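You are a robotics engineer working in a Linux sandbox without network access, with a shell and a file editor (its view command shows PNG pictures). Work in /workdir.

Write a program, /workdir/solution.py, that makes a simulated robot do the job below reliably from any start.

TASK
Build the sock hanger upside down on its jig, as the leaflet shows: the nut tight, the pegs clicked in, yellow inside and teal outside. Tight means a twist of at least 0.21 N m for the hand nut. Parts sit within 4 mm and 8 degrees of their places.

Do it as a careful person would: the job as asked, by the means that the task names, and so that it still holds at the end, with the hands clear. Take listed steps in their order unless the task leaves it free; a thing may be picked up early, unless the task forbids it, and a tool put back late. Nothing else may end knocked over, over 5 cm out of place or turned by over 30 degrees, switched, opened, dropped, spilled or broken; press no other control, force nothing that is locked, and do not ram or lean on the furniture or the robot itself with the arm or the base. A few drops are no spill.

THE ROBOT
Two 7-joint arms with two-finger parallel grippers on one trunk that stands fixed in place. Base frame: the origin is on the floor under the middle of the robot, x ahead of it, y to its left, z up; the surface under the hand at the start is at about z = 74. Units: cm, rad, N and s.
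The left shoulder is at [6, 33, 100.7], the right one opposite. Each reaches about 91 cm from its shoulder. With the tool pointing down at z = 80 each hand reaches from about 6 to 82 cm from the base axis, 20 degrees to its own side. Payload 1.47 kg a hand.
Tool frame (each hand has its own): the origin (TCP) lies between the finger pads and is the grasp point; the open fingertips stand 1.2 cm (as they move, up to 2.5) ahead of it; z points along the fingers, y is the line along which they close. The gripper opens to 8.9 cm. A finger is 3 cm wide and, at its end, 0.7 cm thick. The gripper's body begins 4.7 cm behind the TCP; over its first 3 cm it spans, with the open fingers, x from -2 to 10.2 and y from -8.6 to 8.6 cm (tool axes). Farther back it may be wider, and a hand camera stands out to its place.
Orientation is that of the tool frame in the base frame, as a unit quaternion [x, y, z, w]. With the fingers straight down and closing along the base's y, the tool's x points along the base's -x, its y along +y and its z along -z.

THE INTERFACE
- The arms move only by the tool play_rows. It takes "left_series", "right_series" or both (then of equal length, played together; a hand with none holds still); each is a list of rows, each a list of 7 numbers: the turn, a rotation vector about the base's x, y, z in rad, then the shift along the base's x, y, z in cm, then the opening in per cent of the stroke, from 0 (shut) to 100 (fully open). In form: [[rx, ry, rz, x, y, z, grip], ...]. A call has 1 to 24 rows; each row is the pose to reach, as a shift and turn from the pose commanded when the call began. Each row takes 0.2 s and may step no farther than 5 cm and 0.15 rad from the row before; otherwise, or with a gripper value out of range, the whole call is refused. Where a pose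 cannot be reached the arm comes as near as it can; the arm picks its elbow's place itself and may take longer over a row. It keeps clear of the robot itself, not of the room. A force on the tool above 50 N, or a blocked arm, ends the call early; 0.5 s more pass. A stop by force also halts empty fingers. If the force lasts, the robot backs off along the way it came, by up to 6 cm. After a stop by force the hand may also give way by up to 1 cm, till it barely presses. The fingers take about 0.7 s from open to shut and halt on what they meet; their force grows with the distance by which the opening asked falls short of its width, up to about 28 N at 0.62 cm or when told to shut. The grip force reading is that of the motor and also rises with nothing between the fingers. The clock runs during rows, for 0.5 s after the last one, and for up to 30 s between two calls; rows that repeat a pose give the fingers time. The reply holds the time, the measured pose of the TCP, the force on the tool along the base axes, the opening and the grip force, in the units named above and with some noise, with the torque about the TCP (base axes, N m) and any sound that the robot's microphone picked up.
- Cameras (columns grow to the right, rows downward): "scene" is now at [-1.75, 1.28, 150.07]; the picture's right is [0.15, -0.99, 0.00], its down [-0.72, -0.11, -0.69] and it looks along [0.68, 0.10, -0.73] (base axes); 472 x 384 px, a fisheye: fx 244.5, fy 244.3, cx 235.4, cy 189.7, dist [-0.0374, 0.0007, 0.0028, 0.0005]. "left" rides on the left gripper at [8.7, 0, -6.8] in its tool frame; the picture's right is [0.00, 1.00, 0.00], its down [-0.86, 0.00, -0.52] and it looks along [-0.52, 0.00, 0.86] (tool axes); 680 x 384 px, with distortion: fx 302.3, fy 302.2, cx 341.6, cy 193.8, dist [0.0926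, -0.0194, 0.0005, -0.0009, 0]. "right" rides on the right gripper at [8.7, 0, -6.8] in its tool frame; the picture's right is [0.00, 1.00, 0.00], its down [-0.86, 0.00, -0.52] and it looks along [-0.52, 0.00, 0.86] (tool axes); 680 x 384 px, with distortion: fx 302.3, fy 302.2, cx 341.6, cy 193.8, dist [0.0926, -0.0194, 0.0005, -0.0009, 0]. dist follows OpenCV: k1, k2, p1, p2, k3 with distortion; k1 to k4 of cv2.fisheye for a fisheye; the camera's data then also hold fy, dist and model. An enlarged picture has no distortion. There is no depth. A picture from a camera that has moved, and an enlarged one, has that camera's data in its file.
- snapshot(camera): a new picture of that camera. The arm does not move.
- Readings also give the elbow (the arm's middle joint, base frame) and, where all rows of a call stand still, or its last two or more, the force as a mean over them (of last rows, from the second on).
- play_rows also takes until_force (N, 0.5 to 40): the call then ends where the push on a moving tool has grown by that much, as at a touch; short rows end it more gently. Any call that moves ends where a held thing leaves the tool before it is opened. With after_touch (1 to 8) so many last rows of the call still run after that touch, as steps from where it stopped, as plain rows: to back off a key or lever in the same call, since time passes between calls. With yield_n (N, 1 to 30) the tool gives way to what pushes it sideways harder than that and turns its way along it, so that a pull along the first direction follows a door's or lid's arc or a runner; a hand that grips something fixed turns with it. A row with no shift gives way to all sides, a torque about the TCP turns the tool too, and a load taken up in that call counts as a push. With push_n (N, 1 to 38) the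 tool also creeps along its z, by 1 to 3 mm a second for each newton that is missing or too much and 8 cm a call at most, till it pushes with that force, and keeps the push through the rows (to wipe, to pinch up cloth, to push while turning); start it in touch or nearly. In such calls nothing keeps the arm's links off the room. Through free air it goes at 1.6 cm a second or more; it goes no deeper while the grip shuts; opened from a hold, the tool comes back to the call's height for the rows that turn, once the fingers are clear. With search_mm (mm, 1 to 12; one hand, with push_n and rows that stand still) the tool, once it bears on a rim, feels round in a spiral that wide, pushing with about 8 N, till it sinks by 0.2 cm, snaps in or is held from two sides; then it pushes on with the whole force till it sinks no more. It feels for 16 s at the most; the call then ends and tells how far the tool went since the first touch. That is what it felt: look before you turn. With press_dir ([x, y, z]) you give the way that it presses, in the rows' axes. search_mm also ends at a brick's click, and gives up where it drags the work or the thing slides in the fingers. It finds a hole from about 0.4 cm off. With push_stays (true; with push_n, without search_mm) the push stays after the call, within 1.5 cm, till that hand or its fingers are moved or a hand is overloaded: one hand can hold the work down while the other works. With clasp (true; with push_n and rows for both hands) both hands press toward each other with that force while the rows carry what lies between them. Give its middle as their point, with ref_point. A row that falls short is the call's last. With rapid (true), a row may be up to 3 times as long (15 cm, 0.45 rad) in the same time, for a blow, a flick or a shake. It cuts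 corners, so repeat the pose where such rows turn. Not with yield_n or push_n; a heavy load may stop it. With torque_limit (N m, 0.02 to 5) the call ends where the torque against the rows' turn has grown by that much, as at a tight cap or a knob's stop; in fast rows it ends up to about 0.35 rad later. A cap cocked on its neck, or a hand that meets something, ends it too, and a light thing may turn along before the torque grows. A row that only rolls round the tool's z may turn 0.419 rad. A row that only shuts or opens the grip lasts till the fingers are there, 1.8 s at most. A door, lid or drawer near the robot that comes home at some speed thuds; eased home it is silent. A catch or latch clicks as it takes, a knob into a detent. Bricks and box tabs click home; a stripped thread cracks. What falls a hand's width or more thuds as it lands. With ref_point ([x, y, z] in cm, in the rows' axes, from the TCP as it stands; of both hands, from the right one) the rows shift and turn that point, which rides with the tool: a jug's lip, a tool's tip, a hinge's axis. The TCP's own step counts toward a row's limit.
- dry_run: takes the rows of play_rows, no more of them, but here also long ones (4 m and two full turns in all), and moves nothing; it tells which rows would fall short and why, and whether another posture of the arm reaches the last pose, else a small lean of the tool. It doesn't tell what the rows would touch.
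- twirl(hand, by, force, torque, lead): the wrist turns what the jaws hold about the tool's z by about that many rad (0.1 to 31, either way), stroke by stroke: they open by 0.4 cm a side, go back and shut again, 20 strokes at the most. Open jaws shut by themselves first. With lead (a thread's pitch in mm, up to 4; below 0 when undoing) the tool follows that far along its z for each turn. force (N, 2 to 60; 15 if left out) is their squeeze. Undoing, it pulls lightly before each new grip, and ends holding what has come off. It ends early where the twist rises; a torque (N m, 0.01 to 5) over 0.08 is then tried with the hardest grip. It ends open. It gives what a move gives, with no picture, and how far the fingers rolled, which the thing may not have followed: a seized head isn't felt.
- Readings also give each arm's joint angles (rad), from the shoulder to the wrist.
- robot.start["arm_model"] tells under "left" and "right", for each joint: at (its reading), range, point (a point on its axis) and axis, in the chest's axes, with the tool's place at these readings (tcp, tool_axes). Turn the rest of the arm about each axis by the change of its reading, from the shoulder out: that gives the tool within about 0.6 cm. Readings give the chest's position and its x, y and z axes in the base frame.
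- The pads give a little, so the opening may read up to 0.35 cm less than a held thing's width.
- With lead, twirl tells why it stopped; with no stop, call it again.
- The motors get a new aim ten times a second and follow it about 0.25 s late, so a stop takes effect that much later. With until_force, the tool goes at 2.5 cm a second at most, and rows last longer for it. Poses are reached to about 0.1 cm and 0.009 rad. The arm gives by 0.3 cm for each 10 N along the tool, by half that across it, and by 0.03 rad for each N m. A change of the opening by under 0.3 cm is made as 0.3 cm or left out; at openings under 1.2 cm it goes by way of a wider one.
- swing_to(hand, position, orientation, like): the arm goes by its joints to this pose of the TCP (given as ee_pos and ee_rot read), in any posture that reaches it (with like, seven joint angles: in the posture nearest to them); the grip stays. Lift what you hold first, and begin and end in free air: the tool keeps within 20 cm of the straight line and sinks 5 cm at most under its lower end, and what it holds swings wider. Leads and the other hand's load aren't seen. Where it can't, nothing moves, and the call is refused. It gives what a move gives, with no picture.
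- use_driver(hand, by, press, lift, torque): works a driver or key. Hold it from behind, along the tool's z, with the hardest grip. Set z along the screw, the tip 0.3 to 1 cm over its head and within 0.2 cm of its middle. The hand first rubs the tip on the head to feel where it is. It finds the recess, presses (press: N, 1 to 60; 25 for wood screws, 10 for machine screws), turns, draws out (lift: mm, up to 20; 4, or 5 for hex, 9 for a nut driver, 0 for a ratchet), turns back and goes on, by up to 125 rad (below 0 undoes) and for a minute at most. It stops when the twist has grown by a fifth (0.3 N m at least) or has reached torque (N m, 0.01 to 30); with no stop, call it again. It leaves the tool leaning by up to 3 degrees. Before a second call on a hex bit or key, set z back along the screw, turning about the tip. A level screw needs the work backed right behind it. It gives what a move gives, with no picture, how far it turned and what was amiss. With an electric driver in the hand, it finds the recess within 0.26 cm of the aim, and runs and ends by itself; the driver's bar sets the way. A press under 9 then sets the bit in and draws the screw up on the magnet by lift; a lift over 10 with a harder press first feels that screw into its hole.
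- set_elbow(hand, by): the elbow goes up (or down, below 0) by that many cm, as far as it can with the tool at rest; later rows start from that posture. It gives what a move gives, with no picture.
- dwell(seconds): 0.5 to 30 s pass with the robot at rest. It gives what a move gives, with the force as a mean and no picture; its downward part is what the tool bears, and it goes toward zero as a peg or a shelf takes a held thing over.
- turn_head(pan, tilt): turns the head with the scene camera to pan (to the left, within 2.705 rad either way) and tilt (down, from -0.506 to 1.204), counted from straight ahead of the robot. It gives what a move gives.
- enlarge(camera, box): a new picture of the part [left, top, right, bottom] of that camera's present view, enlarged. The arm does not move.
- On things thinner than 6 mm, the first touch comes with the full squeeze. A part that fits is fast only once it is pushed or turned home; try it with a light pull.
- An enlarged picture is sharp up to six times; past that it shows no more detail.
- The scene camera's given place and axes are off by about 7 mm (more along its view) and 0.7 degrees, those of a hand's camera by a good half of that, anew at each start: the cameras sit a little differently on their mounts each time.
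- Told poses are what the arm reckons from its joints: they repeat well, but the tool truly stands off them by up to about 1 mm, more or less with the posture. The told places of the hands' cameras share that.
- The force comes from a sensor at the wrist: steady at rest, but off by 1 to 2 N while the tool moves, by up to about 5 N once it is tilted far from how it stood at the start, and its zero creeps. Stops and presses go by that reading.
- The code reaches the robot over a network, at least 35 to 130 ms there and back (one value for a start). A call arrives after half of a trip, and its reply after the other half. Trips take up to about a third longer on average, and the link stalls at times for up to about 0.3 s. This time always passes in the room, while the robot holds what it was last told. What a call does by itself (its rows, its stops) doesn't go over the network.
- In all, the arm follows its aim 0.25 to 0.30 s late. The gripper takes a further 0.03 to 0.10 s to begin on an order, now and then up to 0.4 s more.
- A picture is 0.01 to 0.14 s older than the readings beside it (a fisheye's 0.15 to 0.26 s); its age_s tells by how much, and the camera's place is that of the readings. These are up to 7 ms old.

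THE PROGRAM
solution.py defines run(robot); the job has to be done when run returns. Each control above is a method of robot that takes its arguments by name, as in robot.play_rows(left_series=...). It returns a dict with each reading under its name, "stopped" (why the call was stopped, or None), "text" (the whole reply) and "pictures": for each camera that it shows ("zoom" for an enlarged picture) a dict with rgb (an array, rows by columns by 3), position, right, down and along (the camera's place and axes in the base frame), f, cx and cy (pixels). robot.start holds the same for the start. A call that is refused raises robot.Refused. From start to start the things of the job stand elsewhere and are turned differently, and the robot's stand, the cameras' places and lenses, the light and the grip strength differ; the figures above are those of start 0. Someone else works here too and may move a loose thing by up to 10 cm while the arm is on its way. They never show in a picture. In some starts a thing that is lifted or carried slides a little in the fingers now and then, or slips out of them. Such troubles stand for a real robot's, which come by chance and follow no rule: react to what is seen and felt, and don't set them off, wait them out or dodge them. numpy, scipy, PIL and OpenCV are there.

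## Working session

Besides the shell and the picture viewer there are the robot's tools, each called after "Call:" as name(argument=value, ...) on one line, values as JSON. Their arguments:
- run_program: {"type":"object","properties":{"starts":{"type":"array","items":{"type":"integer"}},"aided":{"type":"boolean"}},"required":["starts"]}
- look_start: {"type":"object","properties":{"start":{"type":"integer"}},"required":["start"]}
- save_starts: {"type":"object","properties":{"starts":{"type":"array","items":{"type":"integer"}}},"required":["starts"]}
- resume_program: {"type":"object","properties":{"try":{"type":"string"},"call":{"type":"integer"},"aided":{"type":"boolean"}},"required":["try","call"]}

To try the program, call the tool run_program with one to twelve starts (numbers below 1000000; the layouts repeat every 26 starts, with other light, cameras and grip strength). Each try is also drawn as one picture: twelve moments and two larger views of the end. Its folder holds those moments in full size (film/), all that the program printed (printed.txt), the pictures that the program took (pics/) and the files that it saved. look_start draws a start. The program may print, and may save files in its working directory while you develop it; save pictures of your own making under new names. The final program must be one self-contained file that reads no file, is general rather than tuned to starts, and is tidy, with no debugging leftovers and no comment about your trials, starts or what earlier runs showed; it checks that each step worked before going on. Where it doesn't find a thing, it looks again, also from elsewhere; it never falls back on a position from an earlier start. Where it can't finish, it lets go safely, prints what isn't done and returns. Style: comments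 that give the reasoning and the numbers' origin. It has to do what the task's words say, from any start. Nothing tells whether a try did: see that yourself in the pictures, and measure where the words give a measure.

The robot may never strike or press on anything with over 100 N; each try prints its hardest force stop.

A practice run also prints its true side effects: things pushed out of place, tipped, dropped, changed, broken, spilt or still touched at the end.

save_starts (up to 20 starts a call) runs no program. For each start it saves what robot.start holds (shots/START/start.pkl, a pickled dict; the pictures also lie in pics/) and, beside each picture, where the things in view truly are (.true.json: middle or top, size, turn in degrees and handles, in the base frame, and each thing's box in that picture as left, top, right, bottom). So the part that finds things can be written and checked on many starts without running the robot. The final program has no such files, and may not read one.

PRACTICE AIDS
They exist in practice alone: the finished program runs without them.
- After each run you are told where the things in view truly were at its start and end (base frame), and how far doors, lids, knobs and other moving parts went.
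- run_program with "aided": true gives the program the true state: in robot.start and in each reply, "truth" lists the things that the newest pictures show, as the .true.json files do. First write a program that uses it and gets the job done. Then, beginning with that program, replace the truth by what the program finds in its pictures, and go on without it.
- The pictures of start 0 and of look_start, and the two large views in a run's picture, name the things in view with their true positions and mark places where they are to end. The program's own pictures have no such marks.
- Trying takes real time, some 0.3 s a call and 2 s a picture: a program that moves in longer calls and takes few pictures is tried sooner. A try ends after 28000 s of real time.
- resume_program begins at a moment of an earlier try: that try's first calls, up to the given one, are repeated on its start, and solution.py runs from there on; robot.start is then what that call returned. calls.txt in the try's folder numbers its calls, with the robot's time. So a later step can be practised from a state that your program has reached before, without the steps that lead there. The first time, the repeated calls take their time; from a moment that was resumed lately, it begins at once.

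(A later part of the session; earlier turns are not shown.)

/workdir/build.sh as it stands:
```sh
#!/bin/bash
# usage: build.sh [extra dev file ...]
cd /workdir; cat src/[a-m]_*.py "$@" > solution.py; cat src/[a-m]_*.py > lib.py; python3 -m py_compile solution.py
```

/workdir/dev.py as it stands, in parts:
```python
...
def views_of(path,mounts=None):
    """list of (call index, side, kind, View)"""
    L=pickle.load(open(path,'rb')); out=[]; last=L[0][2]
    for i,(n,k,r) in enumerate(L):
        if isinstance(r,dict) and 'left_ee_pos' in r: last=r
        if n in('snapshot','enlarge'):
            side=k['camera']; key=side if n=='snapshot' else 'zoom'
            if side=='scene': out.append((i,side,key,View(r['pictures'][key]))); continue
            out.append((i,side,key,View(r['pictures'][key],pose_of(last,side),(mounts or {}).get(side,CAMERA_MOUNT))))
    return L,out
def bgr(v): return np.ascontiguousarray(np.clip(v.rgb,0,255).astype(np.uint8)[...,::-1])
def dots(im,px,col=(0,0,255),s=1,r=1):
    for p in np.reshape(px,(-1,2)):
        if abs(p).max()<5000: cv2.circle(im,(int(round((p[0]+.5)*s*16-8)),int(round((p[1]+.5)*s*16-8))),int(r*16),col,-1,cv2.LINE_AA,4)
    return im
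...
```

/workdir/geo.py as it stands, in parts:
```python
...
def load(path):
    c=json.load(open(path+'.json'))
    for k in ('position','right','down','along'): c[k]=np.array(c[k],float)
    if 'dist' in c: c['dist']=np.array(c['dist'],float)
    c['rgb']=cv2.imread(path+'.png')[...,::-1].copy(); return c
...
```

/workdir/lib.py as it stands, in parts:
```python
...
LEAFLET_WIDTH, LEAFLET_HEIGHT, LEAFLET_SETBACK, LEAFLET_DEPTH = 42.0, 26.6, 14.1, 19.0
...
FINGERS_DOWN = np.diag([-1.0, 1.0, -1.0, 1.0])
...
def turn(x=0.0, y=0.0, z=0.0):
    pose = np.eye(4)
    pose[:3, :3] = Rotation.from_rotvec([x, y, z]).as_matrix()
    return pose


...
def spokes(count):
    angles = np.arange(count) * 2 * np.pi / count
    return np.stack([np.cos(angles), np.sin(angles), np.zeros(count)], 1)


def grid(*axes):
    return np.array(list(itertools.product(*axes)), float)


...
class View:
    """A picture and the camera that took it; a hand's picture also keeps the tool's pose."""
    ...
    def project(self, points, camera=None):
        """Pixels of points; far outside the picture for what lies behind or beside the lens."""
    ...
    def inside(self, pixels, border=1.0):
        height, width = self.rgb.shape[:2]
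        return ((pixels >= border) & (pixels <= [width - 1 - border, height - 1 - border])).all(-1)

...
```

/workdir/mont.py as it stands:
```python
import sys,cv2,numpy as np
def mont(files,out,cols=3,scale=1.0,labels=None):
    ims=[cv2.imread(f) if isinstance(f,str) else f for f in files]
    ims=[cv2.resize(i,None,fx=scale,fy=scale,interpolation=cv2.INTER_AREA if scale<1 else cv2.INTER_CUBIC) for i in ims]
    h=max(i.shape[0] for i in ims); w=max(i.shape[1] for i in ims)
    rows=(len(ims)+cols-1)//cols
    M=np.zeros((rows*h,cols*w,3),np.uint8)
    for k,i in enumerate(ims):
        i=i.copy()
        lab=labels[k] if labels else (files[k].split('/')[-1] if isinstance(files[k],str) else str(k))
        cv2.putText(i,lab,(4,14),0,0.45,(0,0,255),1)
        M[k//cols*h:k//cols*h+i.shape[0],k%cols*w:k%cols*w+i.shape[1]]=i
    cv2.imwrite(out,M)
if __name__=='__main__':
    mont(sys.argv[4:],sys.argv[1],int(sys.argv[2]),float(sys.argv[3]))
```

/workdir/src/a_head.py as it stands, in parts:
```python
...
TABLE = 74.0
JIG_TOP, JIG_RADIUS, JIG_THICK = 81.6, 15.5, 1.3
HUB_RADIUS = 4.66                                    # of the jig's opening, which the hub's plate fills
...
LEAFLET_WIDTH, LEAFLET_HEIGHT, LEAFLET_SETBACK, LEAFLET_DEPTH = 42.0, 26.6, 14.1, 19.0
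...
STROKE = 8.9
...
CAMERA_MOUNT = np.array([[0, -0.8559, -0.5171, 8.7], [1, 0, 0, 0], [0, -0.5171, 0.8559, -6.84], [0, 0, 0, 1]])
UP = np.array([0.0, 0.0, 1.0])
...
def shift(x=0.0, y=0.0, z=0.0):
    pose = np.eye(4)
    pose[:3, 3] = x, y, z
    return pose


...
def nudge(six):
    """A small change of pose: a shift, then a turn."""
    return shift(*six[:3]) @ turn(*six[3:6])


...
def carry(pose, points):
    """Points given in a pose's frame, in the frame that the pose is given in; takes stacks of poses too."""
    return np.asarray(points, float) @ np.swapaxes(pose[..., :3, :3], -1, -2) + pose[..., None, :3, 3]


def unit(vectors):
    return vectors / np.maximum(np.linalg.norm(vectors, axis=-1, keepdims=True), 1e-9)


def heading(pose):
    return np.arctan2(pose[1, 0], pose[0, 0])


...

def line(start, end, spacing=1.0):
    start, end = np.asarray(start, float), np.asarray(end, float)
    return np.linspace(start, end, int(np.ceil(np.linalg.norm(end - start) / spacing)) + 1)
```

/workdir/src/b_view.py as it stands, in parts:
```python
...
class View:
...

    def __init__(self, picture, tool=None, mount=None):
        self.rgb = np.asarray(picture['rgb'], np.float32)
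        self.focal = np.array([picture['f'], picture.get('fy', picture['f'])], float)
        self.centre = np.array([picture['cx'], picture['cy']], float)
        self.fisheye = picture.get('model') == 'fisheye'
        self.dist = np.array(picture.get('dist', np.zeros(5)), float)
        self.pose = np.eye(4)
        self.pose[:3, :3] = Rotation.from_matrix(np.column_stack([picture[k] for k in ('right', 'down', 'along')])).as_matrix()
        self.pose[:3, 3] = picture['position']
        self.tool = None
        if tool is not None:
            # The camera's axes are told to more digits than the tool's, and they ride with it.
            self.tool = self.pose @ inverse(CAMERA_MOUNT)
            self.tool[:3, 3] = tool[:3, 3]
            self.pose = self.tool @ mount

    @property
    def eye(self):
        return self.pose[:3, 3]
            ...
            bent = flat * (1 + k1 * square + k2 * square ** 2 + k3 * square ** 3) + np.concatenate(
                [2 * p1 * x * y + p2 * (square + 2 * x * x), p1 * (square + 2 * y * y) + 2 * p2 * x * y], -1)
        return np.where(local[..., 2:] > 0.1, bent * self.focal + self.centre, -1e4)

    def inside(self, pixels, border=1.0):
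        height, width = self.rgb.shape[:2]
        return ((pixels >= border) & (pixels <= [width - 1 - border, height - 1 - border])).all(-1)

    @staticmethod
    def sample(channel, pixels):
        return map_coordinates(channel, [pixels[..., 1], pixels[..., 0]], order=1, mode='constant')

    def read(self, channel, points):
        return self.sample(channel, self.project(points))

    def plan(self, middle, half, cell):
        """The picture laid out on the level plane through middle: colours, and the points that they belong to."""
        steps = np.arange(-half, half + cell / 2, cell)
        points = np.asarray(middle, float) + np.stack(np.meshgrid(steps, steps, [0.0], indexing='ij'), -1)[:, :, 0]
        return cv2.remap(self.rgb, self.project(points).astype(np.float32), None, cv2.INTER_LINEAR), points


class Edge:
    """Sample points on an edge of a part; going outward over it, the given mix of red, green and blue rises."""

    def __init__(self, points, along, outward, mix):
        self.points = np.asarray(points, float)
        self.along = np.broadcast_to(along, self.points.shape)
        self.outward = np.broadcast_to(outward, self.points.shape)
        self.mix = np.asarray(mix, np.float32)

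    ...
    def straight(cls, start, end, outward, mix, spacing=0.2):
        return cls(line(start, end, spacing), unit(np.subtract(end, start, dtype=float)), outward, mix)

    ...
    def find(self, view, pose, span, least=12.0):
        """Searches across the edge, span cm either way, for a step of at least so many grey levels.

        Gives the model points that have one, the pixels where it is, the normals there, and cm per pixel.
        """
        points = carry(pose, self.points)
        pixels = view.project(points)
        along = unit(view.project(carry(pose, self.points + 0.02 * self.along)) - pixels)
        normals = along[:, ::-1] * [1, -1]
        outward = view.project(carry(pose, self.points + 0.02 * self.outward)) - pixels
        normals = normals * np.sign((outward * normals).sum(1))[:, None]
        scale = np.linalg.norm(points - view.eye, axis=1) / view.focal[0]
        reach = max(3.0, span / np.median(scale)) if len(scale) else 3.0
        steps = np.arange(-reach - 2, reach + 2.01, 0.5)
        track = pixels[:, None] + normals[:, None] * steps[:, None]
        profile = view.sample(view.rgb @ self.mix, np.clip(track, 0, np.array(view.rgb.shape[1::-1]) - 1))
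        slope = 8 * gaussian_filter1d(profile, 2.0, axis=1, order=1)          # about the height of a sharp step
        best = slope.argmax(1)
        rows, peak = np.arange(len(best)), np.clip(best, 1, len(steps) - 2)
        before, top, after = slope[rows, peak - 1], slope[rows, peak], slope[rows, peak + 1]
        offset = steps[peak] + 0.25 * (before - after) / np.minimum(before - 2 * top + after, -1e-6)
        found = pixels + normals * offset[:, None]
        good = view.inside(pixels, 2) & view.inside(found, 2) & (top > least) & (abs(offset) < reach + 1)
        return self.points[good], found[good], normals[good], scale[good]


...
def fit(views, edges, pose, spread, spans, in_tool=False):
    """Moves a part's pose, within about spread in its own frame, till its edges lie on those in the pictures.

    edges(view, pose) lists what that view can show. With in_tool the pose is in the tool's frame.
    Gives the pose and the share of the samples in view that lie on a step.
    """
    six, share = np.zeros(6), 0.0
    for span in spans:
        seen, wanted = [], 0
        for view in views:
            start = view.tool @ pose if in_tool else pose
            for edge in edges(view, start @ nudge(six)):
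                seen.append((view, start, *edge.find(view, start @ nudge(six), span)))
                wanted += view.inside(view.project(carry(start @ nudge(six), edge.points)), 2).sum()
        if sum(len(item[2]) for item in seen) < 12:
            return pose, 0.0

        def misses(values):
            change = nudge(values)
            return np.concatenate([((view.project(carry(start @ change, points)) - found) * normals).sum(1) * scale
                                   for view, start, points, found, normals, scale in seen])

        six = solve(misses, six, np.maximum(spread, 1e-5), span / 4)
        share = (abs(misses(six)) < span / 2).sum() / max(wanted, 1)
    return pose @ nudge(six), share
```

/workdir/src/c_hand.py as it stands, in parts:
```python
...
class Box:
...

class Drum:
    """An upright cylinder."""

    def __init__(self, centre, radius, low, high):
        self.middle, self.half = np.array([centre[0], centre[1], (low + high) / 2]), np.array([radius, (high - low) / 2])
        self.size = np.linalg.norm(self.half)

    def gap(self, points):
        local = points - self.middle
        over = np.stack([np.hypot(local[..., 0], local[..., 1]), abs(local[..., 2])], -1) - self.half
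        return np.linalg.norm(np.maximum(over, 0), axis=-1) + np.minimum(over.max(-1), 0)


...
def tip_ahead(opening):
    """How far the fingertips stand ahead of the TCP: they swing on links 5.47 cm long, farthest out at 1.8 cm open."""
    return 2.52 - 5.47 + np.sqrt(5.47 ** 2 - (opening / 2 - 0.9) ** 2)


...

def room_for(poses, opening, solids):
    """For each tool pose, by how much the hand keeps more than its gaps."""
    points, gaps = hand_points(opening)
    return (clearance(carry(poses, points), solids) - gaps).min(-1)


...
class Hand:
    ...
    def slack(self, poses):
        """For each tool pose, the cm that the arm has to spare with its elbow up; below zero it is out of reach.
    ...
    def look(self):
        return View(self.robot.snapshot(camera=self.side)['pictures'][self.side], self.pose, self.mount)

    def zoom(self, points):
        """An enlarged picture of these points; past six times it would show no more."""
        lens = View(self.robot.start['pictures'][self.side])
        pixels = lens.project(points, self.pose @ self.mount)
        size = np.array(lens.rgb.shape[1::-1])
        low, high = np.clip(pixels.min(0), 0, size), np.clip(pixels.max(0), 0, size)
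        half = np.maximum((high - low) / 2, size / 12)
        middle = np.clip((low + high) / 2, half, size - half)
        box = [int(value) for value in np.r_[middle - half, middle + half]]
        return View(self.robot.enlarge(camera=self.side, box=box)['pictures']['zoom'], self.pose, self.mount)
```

View /workdir/my/m.png

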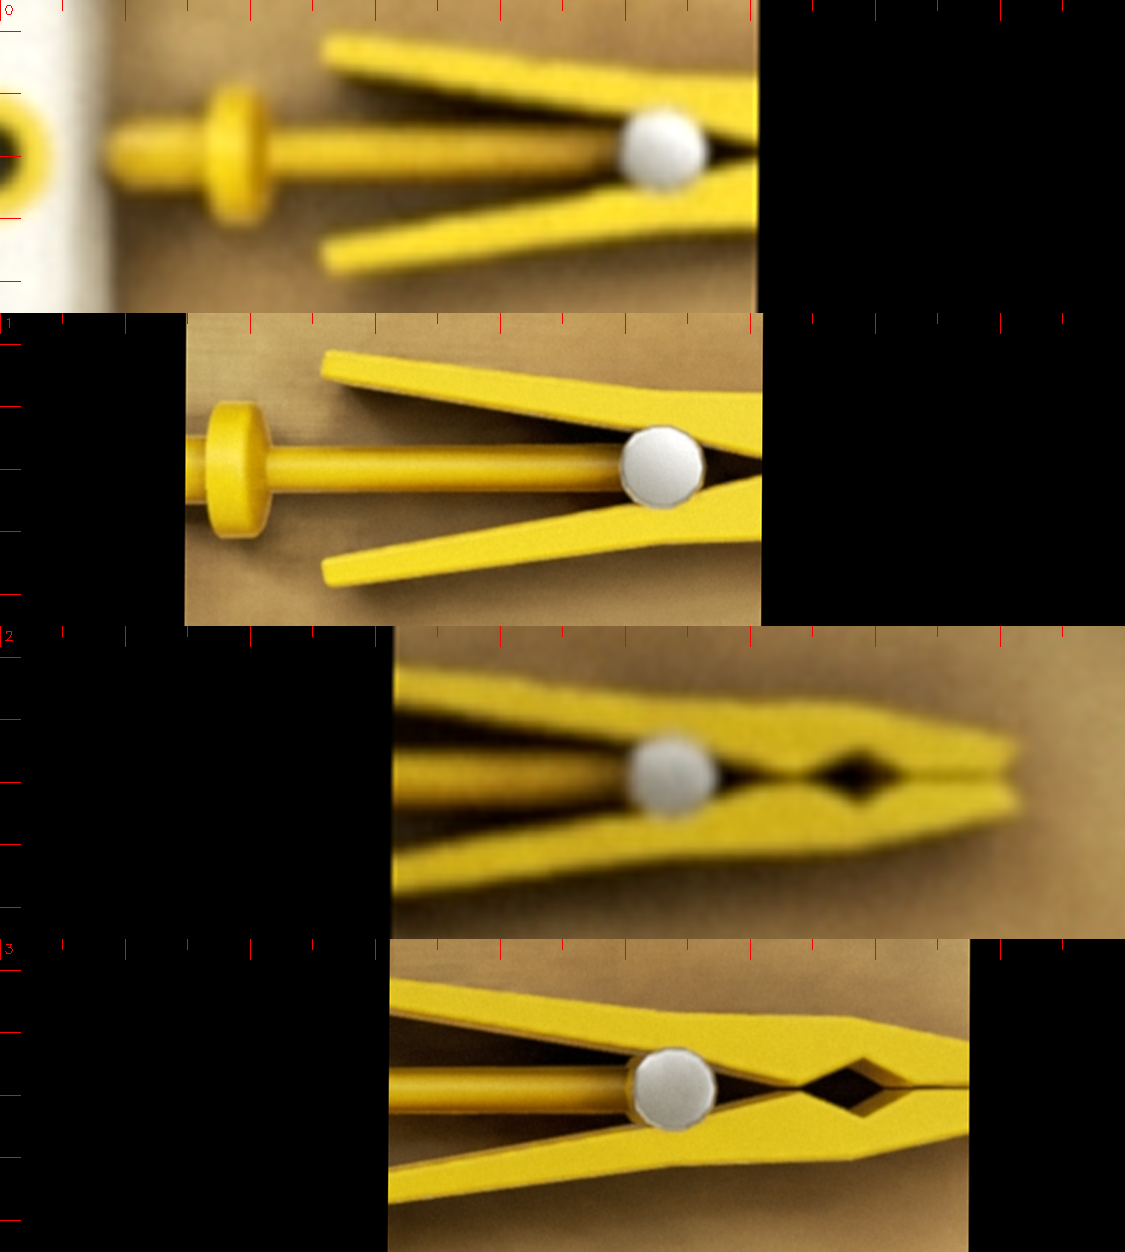

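```bash
cd /workdir && cat > t.py <<'EOF'
from dev import *
import geo
ims=[]
for s in (1,5,9,11,13,15,17,22):
    st=pickle.load(open(f'shots/{s}/start.pkl','rb')); v=View(st['pictures']['scene'])
    ims.append(cv2.resize(bgr(v)[70:290,90:400],None,fx=1.4,fy=1.4,interpolation=cv2.INTER_CUBIC))
    print(s,st['head pan, tilt'],v.eye,st['left_ee_pos'],st['right_ee_pos'])
mont(ims,'my/m.png',4,labels=[str(s) for s in (1,5,9,11,13,15,17,22)])
lay=pickle.load(open('my/lay.pkl','rb'))
print({s:np.round(v[0],1).tolist() for s,v in lay.items()})
EOF
python3 t.py
```

```text
1 [-0.105, 0.867] [ -1.99  -0.86 149.63] [38.38, 7.77, 112.81] [37.6, -26.98, 111.32]
5 [-0.213, 1.031] [ -3.17  -1.52 148.35] [38.37, 7.99, 110.48] [39.2, -24.57, 109.02]
9 [0.56, 0.895] [ -3.34   4.3  149.4 ] [42.25, 50.61, 111.02] [46.27, 1.21, 107.61]
11 [-0.171, 0.944] [ -2.54  -1.33 149.01] [38.09, 8.93, 114.85] [34.82, -17.97, 114.22]
13 [0.119, 0.84] [ -1.85   1.   149.85] [36.61, 13.96, 113.21] [34.64, -18.23, 112.56]
15 [-0.054, 0.925] [ -2.3   -0.42 149.17] [38.57, 6.83, 112.39] [43.11, -42.5, 112.32]
17 [0.375, 0.962] [ -3.07   2.81 148.87] [42.47, 32.77, 106.35] [38.3, -8.28, 112.58]
22 [-0.3, 1.018] [ -3.24  -2.15 148.46] [32.0, 2.11, 115.31] [44.87, -41.03, 108.02]
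{0: [50.9, -0.3], 1: [45.8, -1.2], 2: [61.2, 4.3], 3: [40.4, -5.8], 4: [45.4, 0.5], 5: [59.6, -0.9], 6: [51.1, -5.4], 7: [61.8, -5.8], 8: [61.7, -6.9], 9: [46.0, 40.3], 10: [46.8, 4.4], 11: [52.2, 0.1], 12: [45.8, -1.4], 13: [61.1, -2.3], 14: [59.9, -11.6], 15: [46.8, -11.1], 16: [50.9, -5.0], 17: [50.4, 10.5], 18: [61.1, 4.8], 19: [60.0, -6.2], 20: [60.2, 4.5], 21: [62.5, -11.2], 22: [46.3, -11.4], 23: [45.4, 18.9], 24: [56.9, 3.5], 25: [45.2, 4.8], 26: [50.8, 0.1], 31: [62.3, -0.7], 35: [44.9, 39.6], 52: [51.4, -1.1], 57: [61.1, -1.5], 1005: [50.5, 9.3]}
```

View /workdir/my/m.png

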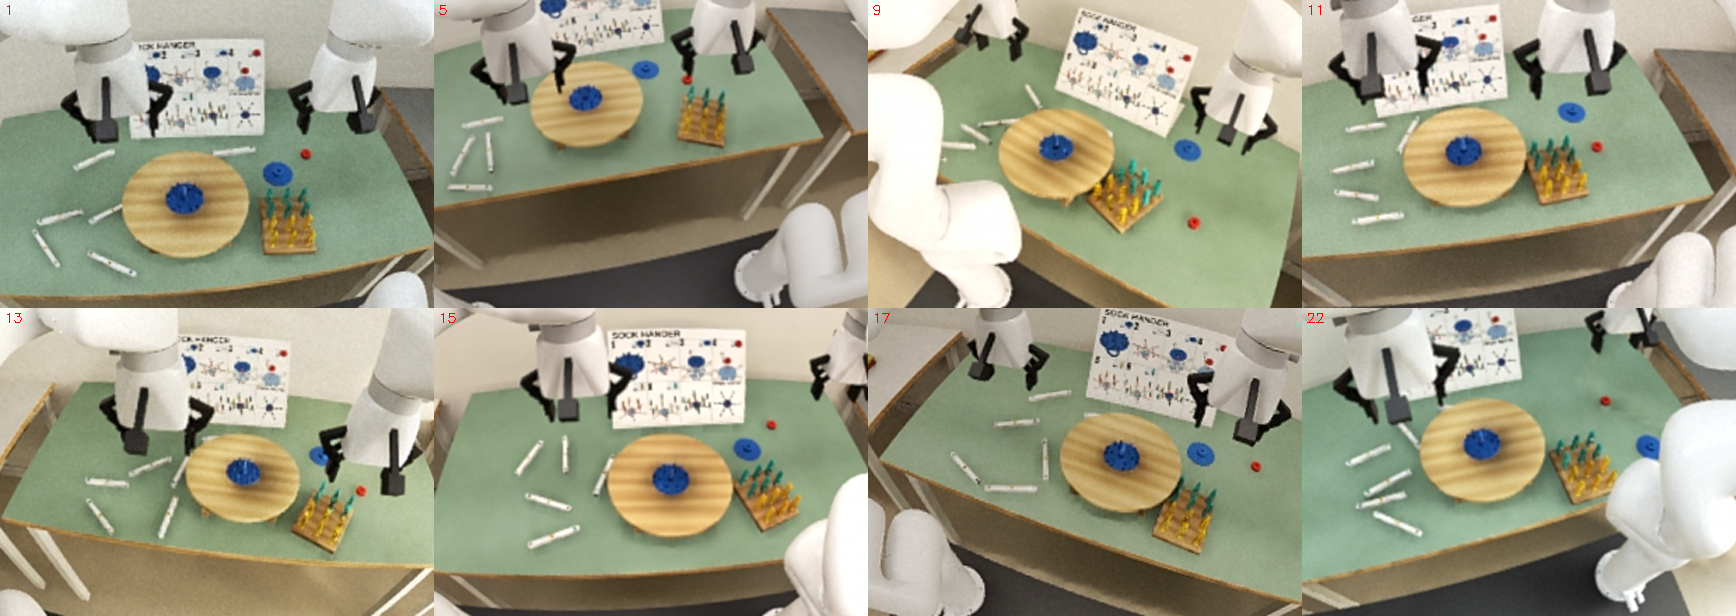

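```bash
cd /workdir && cat > t.py <<'EOF'
from dev import *
import geo, collections
lay=pickle.load(open('my/lay.pkl','rb'))
S=collections.defaultdict(list)
for s in lay:
    st=pickle.load(open(f'shots/{s}/start.pkl','rb')); hub=np.r_[lay[s][0],81.7]
    for c in ('left','right','scene'):
        v=View(st['pictures'][c]); L=np.log(v.rgb+10); a=L[...,0]-L[...,1]; b=L[...,2]-L[...,1]
        def add(name,pts,key=None,q=.75):
            px=v.project(pts); px=px[v.inside(px,3)].round().astype(int)
            if len(px)<.9*len(pts): return
            A,B,G=a[px[:,1],px[:,0]],b[px[:,1],px[:,0]],v.rgb[px[:,1],px[:,0],1]
            ok=v.rgb[px[:,1],px[:,0]].max(1)>60
            if ok.mean()<.8: return
            if key is not None: k=key(A,B,G); m=k>=np.quantile(k,q); A,B,G=A[m],B[m],G[m]
            S[name+'/'+c[:1].replace('l','h').replace('r','h')].append((np.median(A),np.median(B),np.median(G)))
        add('hub',hub+grid(np.arange(-2,2.1,.4),np.arange(-2,2.1,.4),[0]))
        add('wood',hub+9*spokes(40))
        add('table',hub*[1,1,0]+grid(np.arange(-10,10),np.arange(25,40),[74]))
        for t in lay[s][1]:
            C=np.array(t['centre']); box=C+grid(*[np.arange(-1.2,1.3,.2)]*2,[.5])
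            n=t['name']
            if 'yellow' in n: add('yellow',box,lambda A,B,G:-B,.8)
            if 'teal' in n: add('teal',box,lambda A,B,G:-A,.8)
            if 'nut' in n: add('red',box,lambda A,B,G:A,.5)
            if 'arm' in n: add('bar',box,lambda A,B,G:G,.8)
for k in sorted(S):
    A=np.array(S[k]); print(k,len(A),'a',np.quantile(A[:,0],[.03,.15,.5,.85,.97]).round(2),'b',np.quantile(A[:,1],[.03,.15,.5,.85,.97]).round(2),'G',np.quantile(A[:,2],[.03,.5,.97]))
EOF
python3 t.py
```

```text
bar/h 260 a [-0.02 -0.    0.01  0.05  0.12] b [-0.36 -0.09 -0.05 -0.02  0.  ] G [176.77 225.   255.  ]
bar/s 186 a [-0.02 -0.    0.02  0.04  0.13] b [-0.38 -0.13 -0.08 -0.04 -0.02] G [160.65 213.   255.  ]
hub/h 57 a [-0.81 -0.76 -0.71 -0.65 -0.62] b [0.54 0.56 0.58 0.63 0.66] G [58.72 72.   97.  ]
hub/s 32 a [-0.85 -0.8  -0.71 -0.67 -0.65] b [0.53 0.56 0.6  0.64 0.68] G [50.3 66.5 90. ]
red/h 49 a [0.12 1.07 1.21 1.34 1.39] b [-0.47 -0.41 -0.33 -0.22 -0.19] G [ 29.32  53.   181.36]
red/s 31 a [0.14 0.26 1.11 1.23 1.3 ] b [-0.46 -0.43 -0.33 -0.22 -0.19] G [ 27.   55.  161.2]
table/h 33 a [-0.17 -0.15 -0.13 -0.11 -0.09] b [-0.25 -0.23 -0.19 -0.13 -0.1 ] G [134.   160.   189.98]
table/s 32 a [-0.17 -0.15 -0.12 -0.1  -0.09] b [-0.25 -0.23 -0.2  -0.15 -0.12] G [122.59 157.5  198.84]
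teal/h 115 a [-1.6  -1.47 -1.1  -0.82 -0.3 ] b [-0.31 -0.25 -0.16 -0.1  -0.06] G [ 71.21 110.5  198.58]
teal/s 65 a [-0.8  -0.65 -0.41 -0.05  0.12] b [-0.7  -0.42 -0.27 -0.18 -0.14] G [ 59.22  92.   166.32]
wood/h 56 a [0.1  0.12 0.15 0.17 0.2 ] b [-0.5  -0.47 -0.42 -0.33 -0.3 ] G [140.15 168.   194.35]
wood/s 32 a [0.11 0.15 0.16 0.19 0.23] b [-0.51 -0.48 -0.43 -0.38 -0.33] G [136.855 163.    207.165]
yellow/h 262 a [0.14 0.19 0.27 0.35 0.41] b [-2.61 -2.45 -2.12 -1.67 -1.41] G [ 87.49  137.    192.085]
yellow/s 190 a [0.18 0.24 0.3  0.36 0.41] b [-1.76 -1.56 -1.35 -1.14 -0.92] G [ 76.02 117.   175.26]
```

```bash
cd /workdir && python3 - <<'EOF'
s=open('src/b_view.py').read()
s=s.replace('''    def __init__(self, picture, tool=None, mount=None):
        self.rgb = np.asarray(picture['rgb'], np.float32)
''','''    def __init__(self, picture, tool=None, mount=None, opening=STROKE):
        self.rgb = np.asarray(picture['rgb'], np.float32)
''')
s=s.replace('''        self.tool = None
        if tool is not None:''','''        self.tool, self.fingers = None, np.zeros(self.rgb.shape[:2], np.float32)
        if tool is not None:''')
s=s.replace('''            self.pose = self.tool @ mount

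''','''            self.pose = self.tool @ mount
            self.fingers = self.cover([carry(self.tool, piece) for piece in finger_pieces(opening)])

''')
s=s.replace('''    @staticmethod
    def sample(channel, pixels):''','''    def cover(self, pieces):
        """A mask of the picture: 1 where these convex pieces lie, each given by its corners."""
        mask = np.zeros(self.rgb.shape[:2], np.float32)
        for piece in pieces:
            # Lines between all corners are drawn in short steps, since the lens bends them and some pass behind it.
            pairs = piece[np.array(list(itertools.combinations(range(len(piece)), 2)))] if len(piece) <= 8 else piece[:, None]
            points = np.linspace(pairs[:, 0], pairs[:, -1], 25 if len(piece) <= 8 else 1).reshape(-1, 3)
            pixels = self.project(points[(points - self.eye) @ self.pose[:3, 2] > 1.0])
            if len(pixels) > 2:
                cv2.fillConvexPoly(mask, cv2.convexHull(np.clip(pixels, -2e4, 2e4).round().astype(np.int32)), 1.0)
        return mask

    def tint(self, name):
        """From 0 to 1, how much each pixel has this colour; by ratios to green, which shade leaves alone."""
        red, green, blue = np.moveaxis(np.log(self.rgb + 10), -1, 0)
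        warm, cool = red - green, blue - green
        margins = {'blue': lambda: np.minimum(cool - 0.28, cool - warm - 0.7) / 0.2,
                   'red': lambda: (warm - 0.72) / 0.25,
                   'yellow': lambda: np.minimum(-cool - 1.1, 0.75 - warm) / 0.4,
                   'teal': lambda: np.minimum(-warm - 0.5, 0.25 - cool) / 0.25,
                   'wood': lambda: np.minimum(np.minimum(warm - 0.04, 0.7 - warm) / 0.06, np.minimum(-cool - 0.2, cool + 1.1) / 0.1),
                   'table': lambda: np.minimum(np.minimum(-warm - 0.05, warm + 0.5) / 0.08, (0.15 - cool) / 0.1)}
        return np.clip(0.5 + margins[name](), 0, 1)

    @staticmethod
    def sample(channel, pixels):''')
i=s.index("    def plan(self"); j=s.index("class Edge:")
s=s[:i]+'''    def plan(self, channel, points):
        """A channel laid out on a level grid of points, and where the picture shows them."""
        pixels = self.project(points).astype(np.float32)
        return cv2.remap(channel, pixels, None, cv2.INTER_LINEAR), self.inside(pixels)


'''+s[j:]
s=s.replace("good = view.inside(pixels, 2) & view.inside(found, 2) & (top > least)","good = view.shows(points) & view.inside(found, 2) & (top > least)")
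s=s.replace("wanted += view.inside(view.project(carry(start @ nudge(six), edge.points)), 2).sum()","wanted += view.shows(carry(start @ nudge(six), edge.points)).sum()")
s=s.replace('''    def cover(self, pieces):''','''    def shows(self, points):
        """Which points are in the picture and not behind a finger."""
        pixels = self.project(points)
        return self.inside(pixels, 2) & (self.sample(self.fingers, pixels) == 0)

    def cover(self, pieces):''')
open('src/b_view.py','w').write(s)
s=open('src/c_hand.py').read()
s=s.replace('''def room_for(''','''def finger_pieces(opening):
    """What the hand's camera sees of the fingers, as convex pieces in the tool frame, a little enlarged."""
    side, tip = opening / 2, tip_ahead(opening)
    pieces = [grid([-1.55, 1.55], [side - 0.08, side + 0.85], [tip + 0.1, tip - 5.0]),
              grid([-1.1, 1.1], [side, side + 1.45], [tip - 0.8, tip - 5.0]),
              np.vstack([grid([-1.2, 1.2], [side + 0.3, side + 2.4], [tip - 3.4]), grid([-1.2, 1.2], [side + 1.5, 5.9 + 0.38 * opening], [-5.5])])]
    return pieces + [piece * [1, -1, 1] for piece in pieces]


def room_for(''')
s=s.replace("['pictures'][self.side], self.pose, self.mount)","['pictures'][self.side], self.pose, self.mount, self.width)")
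s=s.replace("['pictures']['zoom'], self.pose, self.mount)","['pictures']['zoom'], self.pose, self.mount, self.width)")
open('src/c_hand.py','w').write(s)
s=open('src/a_head.py').read()
s=s.replace('''def line(start''','''def sheet(middle, half, cell):
    """A level square of points round middle: x grows with the row, y with the column."""
    steps = cell * np.arange(-round(half / cell), round(half / cell) + 1)
    return np.asarray(middle, float) + np.stack(np.meshgrid(steps, steps, [0.0], indexing='ij'), -1)[:, :, 0]


def line(start''')
open('src/a_head.py','w').write(s)
s=open('dev.py').read()
s=s.replace("(mounts or {}).get(side,CAMERA_MOUNT))","(mounts or {}).get(side,CAMERA_MOUNT),last[side+'_grip_width'])")
open('dev.py','w').write(s)
EOF
cat > src/e_jig.py <<'EOF'
# ---------------------------------------------------------------- finding the jig and the leaflet
def ring_mean(image, inner, outer):
    """The mean of an image over a ring round each cell; radii in cells."""
    reach = np.linalg.norm(sheet((0, 0, 0), outer, 1), axis=-1)
    kernel = ((reach >= inner) & (reach <= outer)).astype(np.float32)
    return cv2.filter2D(image, -1, kernel / kernel.sum(), borderType=cv2.BORDER_CONSTANT)


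def spot_hub(view):
    """The hub is the blue spot with wood all round it; the disc and the leaflet's drawings have none."""
    cell, points = 0.5, sheet((55, 0, JIG_TOP + 0.5), 70, 0.5)
    blue, wood = (view.plan(view.tint(name), points)[0] for name in ('blue', 'wood'))
    score = ring_mean(blue, 0, HUB_RADIUS / cell) * ring_mean(wood, 6.5 / cell, 14 / cell)
    if score.max() < 0.35:
        return None
    return np.r_[points.reshape(-1, 3)[score.argmax(), :2], JIG_TOP]


def leaflet_face(across, up):
    """Points of the leaflet's printed face, across from its middle and up its slope."""
    slope = unit(np.array([LEAFLET_SETBACK, 0, LEAFLET_HEIGHT]))
    return np.asarray(across)[..., None] * [0, 1, 0] + np.asarray(up)[..., None] * slope


def leaflet_edges(view, pose):
    """Its foot and the lower part of its sides, where the green table lies behind them."""
    half, mix = LEAFLET_WIDTH / 2, (-2.0, 1.6, 0)
    return [Edge.straight(leaflet_face(-half, 0), leaflet_face(half, 0), leaflet_face(0, -1), mix, 0.5)] + [
        Edge.straight(leaflet_face(side * half, 1), leaflet_face(side * half, 14), (0, side, 0), mix, 0.4) for side in (-1, 1)]


def spot_leaflet(view, hub):
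    """Tries places behind the jig for the one with table all round the face's lower half and none on it."""
    half, table = LEAFLET_WIDTH / 2, view.tint('table')
    table[view.cover([hub + JIG_RADIUS * 1.05 * spokes(24)]) > 0] = 0.5

    def border(offset):
        sides = [leaflet_face(np.full(8, side * (half + offset)), np.linspace(1.5, 12, 8)) for side in (-1, 1)]
        return np.vstack([leaflet_face(np.linspace(1 - half, half - 1, 22), np.full(22, -offset))] + sides)

    best = np.array([hub[0] + 22, hub[1], 0.0])
    for step, counts in ((1.5, (12, 14, 10)), (0.5, (4, 4, 4))):
        trials = best + grid(*[np.arange(-count, count + 1) for count in counts]) * [step, step, step / 25]
        poses = np.tile(shift(z=TABLE), (len(trials), 1, 1))
        poses[:, :2, 3], poses[:, :3, :3] = trials[:, :2], Rotation.from_rotvec(trials[:, 2:] * UP).as_matrix()
        score = sum(np.sign(offset) * view.read(table, carry(poses, border(offset * step))).mean(1) for offset in (-2, -0.7, 0.7, 2)) / 2
        best = trials[score.argmax()]
    return poses[score.argmax()] if score.max() > 0.3 else None


EOF
./build.sh; cat > t.py <<'EOF'
from dev import *
import time
lay=pickle.load(open('my/lay.pkl','rb')); ims=[]; out={}
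for s in range(26):
    st=pickle.load(open(f'shots/{s}/start.pkl','rb')); v=View(st['pictures']['scene'])
    t=time.time(); hub=spot_hub(v); lf=spot_leaflet(v,hub); 
    print(s,hub[:2],None if lf is None else ((lf[:2,3]-hub[:2]).round(1),round(np.degrees(heading(lf)))),round(time.time()-t,2))
    im=cv2.resize(bgr(v),None,fx=1.3,fy=1.3)
    dots(im,v.project(hub+15.5*spokes(30)),s=1.3)
    if lf is not None:
        for e in leaflet_edges(v,lf): dots(im,v.project(carry(lf,e.points)),s=1.3,r=.7)
    c=(v.project(hub+[15,0,0])*1.3).astype(int); ims.append(im[max(0,c[1]-100):c[1]+80,c[0]-120:c[0]+120]); out[s]=(hub,lf)
mont(ims,'my/m.png',7,labels=[str(s) for s in range(26)])
pickle.dump(out,open('my/scene.pkl','wb'))
EOF
python3 t.py
```

```text
0 [51.  -0.5] (array([25.5,  2.5]), -18) 0.4
1 [46. -1.] (array([29., -6.]), -3) 0.34
2 [61.5  4.5] (array([23.5,  5. ]), -2) 0.35
3 [40.5 -5.5] (array([ 20.5, -10. ]), -2) 0.36
4 [45.5  0.5] (array([23.5,  7.5]), 0) 0.35
5 [59.5 -1. ] (array([28., -9.]), 2) 0.34
6 [51.  -5.5] (array([23.5,  3. ]), 9) 0.38
7 [62. -6.] (array([25.5,  1.5]), -2) 0.34
8 [62. -7.] (array([24., -3.]), -15) 0.33
9 [46.  40.5] (array([28. , -0.5]), -2) 0.35
10 [47.   4.5] (array([19.5, -9. ]), -3) 0.35
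11 [52.5  0. ] (array([25.5,  5. ]), 1) 0.35
12 [46.  -1.5] (array([15.5, -4. ]), 6) 0.36
13 [61. -2.] (array([29.5,  6.5]), 0) 0.33
14 [ 60. -12.] (array([27., -4.]), -6) 0.34
15 [ 47. -11.] (array([26.5, -7. ]), 1) 0.33
16 [51. -5.] (array([25.,  1.]), 6) 0.33
17 [50.5 10.5] (array([27., -2.]), 3) 0.32
18 [61.5  5. ] (array([28.,  1.]), 2) 0.34
19 [60. -6.] (array([ 26.5, -11.5]), 7) 0.33
20 [60.   4.5] (array([27. , 11.5]), -2) 0.32
21 [ 62.5 -11.5] None 0.33
22 [ 46.5 -11.5] (array([29.,  1.]), -2) 0.32
23 [45.5 19. ] (array([27. ,  2.5]), 0) 0.33
24 [57.   3.5] (array([28.5,  3. ]), 5) 0.35
25 [45.5  5. ] (array([25.5, -1. ]), 14) 0.33
```

View /workdir/my/m.png

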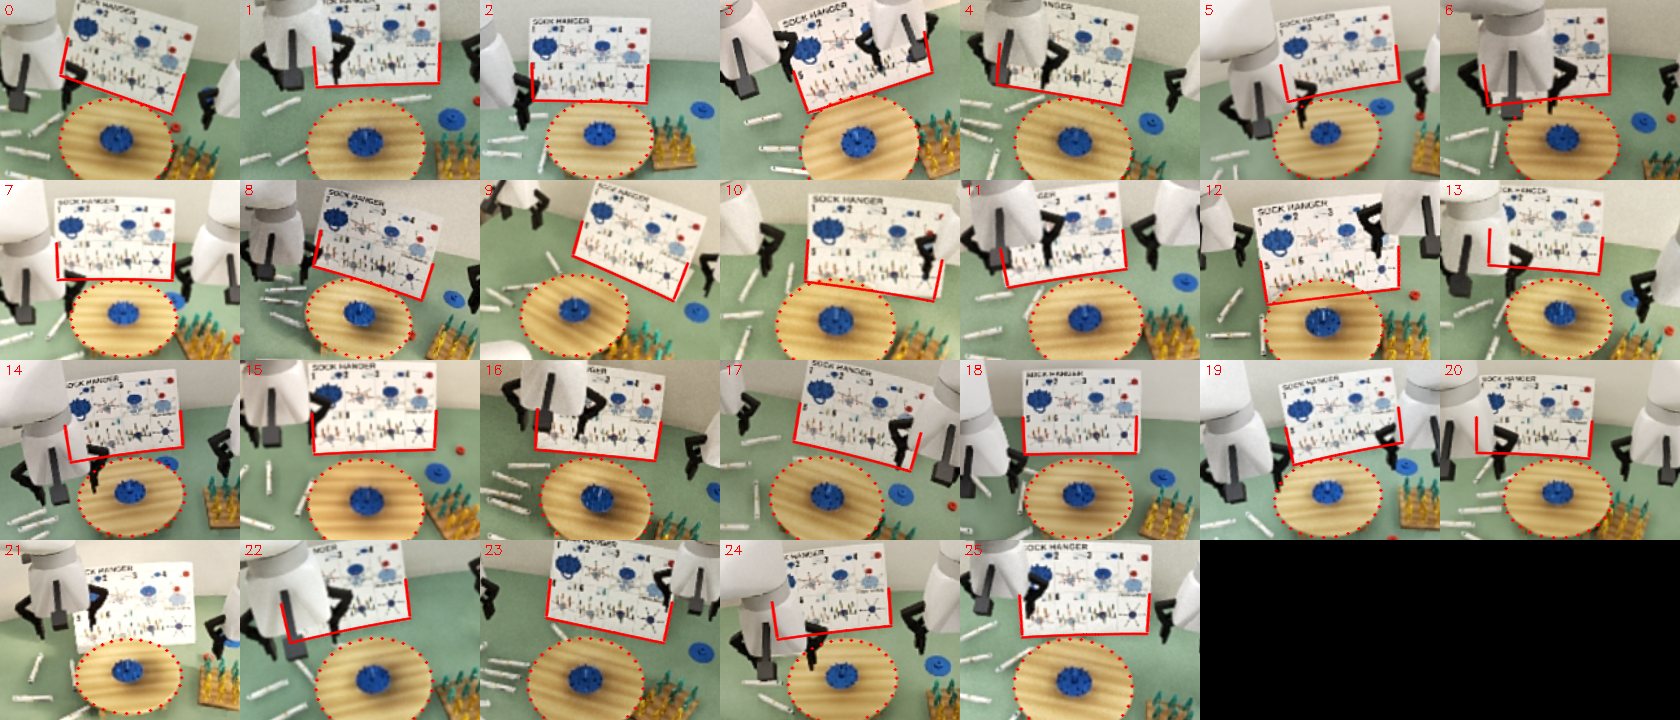

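```bash
cd /workdir && python3 - <<'EOF'
s=open('src/b_view.py').read()
s=s.replace("np.minimum(-warm - 0.05, warm + 0.5) / 0.08","np.minimum(-warm - 0.04, warm + 0.5) / 0.08")
open('src/b_view.py','w').write(s)
s=open('src/e_jig.py').read()
s=s.replace("if score.max() > 0.3 else None","if score.max() > 0.15 else None")
open('src/e_jig.py','w').write(s)
s=open('src/c_hand.py').read()
s=s.replace('''class Drum:''','''class Easel(Box):
    """The leaflet: a box with its front cut back along the printed face."""

    def __init__(self, pose):
        super().__init__(pose, (0, -LEAFLET_WIDTH / 2, 0), (LEAFLET_DEPTH, LEAFLET_WIDTH / 2, LEAFLET_HEIGHT))
        self.foot, self.normal = pose[:3, 3], pose[:3, :3] @ unit(np.array([-LEAFLET_HEIGHT, 0, LEAFLET_SETBACK]))

    def gap(self, points):
        """It topples at a touch and its place is known less well than the jig's, so it counts 0.5 cm larger."""
        return np.maximum(super().gap(points), (points - self.foot) @ self.normal) - 0.5


class Drum:''')
open('src/c_hand.py','w').write(s)
EOF
./build.sh; python3 t.py | grep -E "^21"; cat > feas.py <<'EOF'
from dev import *
import types
lay=pickle.load(open('my/lay.pkl','rb')); sc=pickle.load(open('my/scene.pkl','rb'))
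def world(s):
    st=pickle.load(open(f'shots/{s}/start.pkl','rb')); rb=types.SimpleNamespace(start=st)
    hub,lf=sc[s]; hub=hub-[.3,0,0]; H=shift(*hub[:2],0)
    S=[Drum(hub,15.5,80.3,81.7),Drum(hub,4.6,81,83),Drum(hub,.5,81,86.3),Box(H,(-11.2,8.4,74),(11.2,11.5,80.4)),Box(H,(-11.2,-11.5,74),(11.2,-8.4,80.4)),Easel(lf)]
    P=[]
    for t in lay[s][1]:
        c=np.array(t['centre']); p=shift(*c)@turn(z=np.radians(t['yaw'])); z=np.array(t['size'])/2
        if 'arm' in t['name']: P.append(('bar',p@shift(-6.2,0,.7),Box(p,-z,z)))
        elif 'disc' in t['name']: P.append(('disc',p@shift(z=.8),Drum(c,4.4,74,74.5)))
        elif 'nut' in t['name']: P.append(('nut',p@shift(z=.7),Drum(c,1.65,74,75.4)))
        elif 'peg' in t['name'] and 'holder' not in t['name']: P.append(('peg',p@shift(z=-3.65),Box(p,-z,z)))
    return [Hand(rb,'left'),Hand(rb,'right')],hub,S,P
def pinch(x,depth,lean,spin,roll=0):
    return shift(x,0,-depth+1.5*abs(np.sin(lean)))@turn(z=spin)@turn(y=lean)@turn(x=roll)@FINGERS_DOWN@shift(z=-2.5)
if __name__=='__main__':
  for s in range(26):
    hands,hub,S,P=world(s); o=[]
    for kind,pose,sol in P:
        if kind=='bar': G=[(x,l,f) for l in (0,.2,-.2,.4,-.4,.6,-.6,.8,-.8) for x in np.arange(0,13.1,1.) for f in (0,np.pi)]; op=2.6; d=1.15
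        elif kind=='peg': G=[(0,l,f) for l in (0,.2,-.2,.4,-.4) for f in (0,np.pi)]; op=2.6; d=-5.1
        else: G=[(0,l,f) for l in (0,.15,-.15,.3,-.3,.45,-.45) for f in np.arange(24)*np.pi/12]; op=4.6; d=1.0 if kind=='disc' else 1.15
        T=pose@np.array([pinch(x,d,l,f) for x,l,f in G]); others=S+[q[2] for q in P if q[2] is not sol]
        room=room_for(T,op,others); sl=np.array([h.slack(T) for h in hands]); ok=(room>0)&(sl.max(0)>.5)
        r=np.linalg.norm(sol.middle[:2]-hub[:2])
        if not ok.any(): o.append(f'{kind}!! r{r:.1f} rel{(sol.middle[:2]-hub[:2]).round(0)} yaw{np.degrees(heading(pose)):.0f} best{np.minimum(room,sl.max(0)-.5).max():.1f}')
        elif G[ok.argmax()][1]!=0: o.append(f'{kind} lean{G[ok.argmax()][1]}')
    print(s,[sum(p[0]==k for p in P) for k in ('bar','disc','nut','peg')],o)
EOF
python3 feas.py
```

```text
21 [ 62.5 -11.5] (array([19. , -5.5]), -5) 0.35
0 [6, 1, 1, 8] ['disc lean0.15']
1 [6, 1, 1, 8] []
2 [6, 1, 1, 8] ['bar lean0.6', 'disc lean0.15']
3 [6, 1, 1, 8] ['peg!! r17.1 rel[ -4. -17.] yaw-96 best-0.1', 'peg!! r17.1 rel[  0. -17.] yaw-96 best-0.1']
4 [6, 1, 1, 8] []
5 [6, 1, 1, 8] ['bar!! r39.2 rel[30. 26.] yaw84 best-11.4', 'bar!! r23.3 rel[23. -2.] yaw79 best-0.2']
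6 [6, 1, 1, 8] ['bar lean0.6']
7 [6, 1, 1, 8] ['bar lean0.2']
8 [6, 1, 1, 8] ['bar!! r35.8 rel[20. 30.] yaw79 best-3.8', 'disc lean0.3', 'nut lean0.3']
9 [5, 1, 1, 9] ['bar lean0.4']
10 [6, 1, 1, 8] []
11 [6, 1, 1, 8] ['bar lean0.4']
12 [6, 1, 1, 8] ['bar lean0.4']
13 [6, 1, 1, 8] ['bar lean0.6', 'bar lean0.4', 'disc lean0.15']
14 [6, 1, 1, 8] ['bar lean0.6', 'disc lean0.15', 'nut lean0.15']
15 [6, 1, 1, 8] ['bar lean0.2', 'bar lean0.8']
16 [6, 1, 1, 8] []
17 [6, 1, 1, 8] ['bar lean0.2']
18 [6, 1, 1, 8] ['bar!! r17.7 rel[ 4. 17.] yaw3 best-0.3', 'bar lean0.2']
19 [6, 1, 1, 8] ['bar!! r17.0 rel[-17.  -1.] yaw-86 best-0.3', 'bar lean0.4']
20 [6, 1, 1, 8] ['nut lean0.45', 'peg!! r16.6 rel[ -8. -14.] yaw-109 best-0.6', 'peg!! r16.3 rel[ -4. -16.] yaw-109 best-0.6', 'peg!! r17.2 rel[ -0. -17.] yaw-109 best-0.3']
21 [6, 1, 1, 8] ['bar lean0.2', 'disc lean0.3']
22 [6, 1, 1, 8] []
23 [6, 1, 1, 8] ['nut lean0.3', 'peg!! r16.2 rel[ -2. -16.] yaw-114 best-0.7', 'peg!! r17.9 rel[  1. -18.] yaw-114 best-0.0']
24 [6, 1, 1, 8] ['nut lean0.15']
25 [6, 1, 1, 8] []
```

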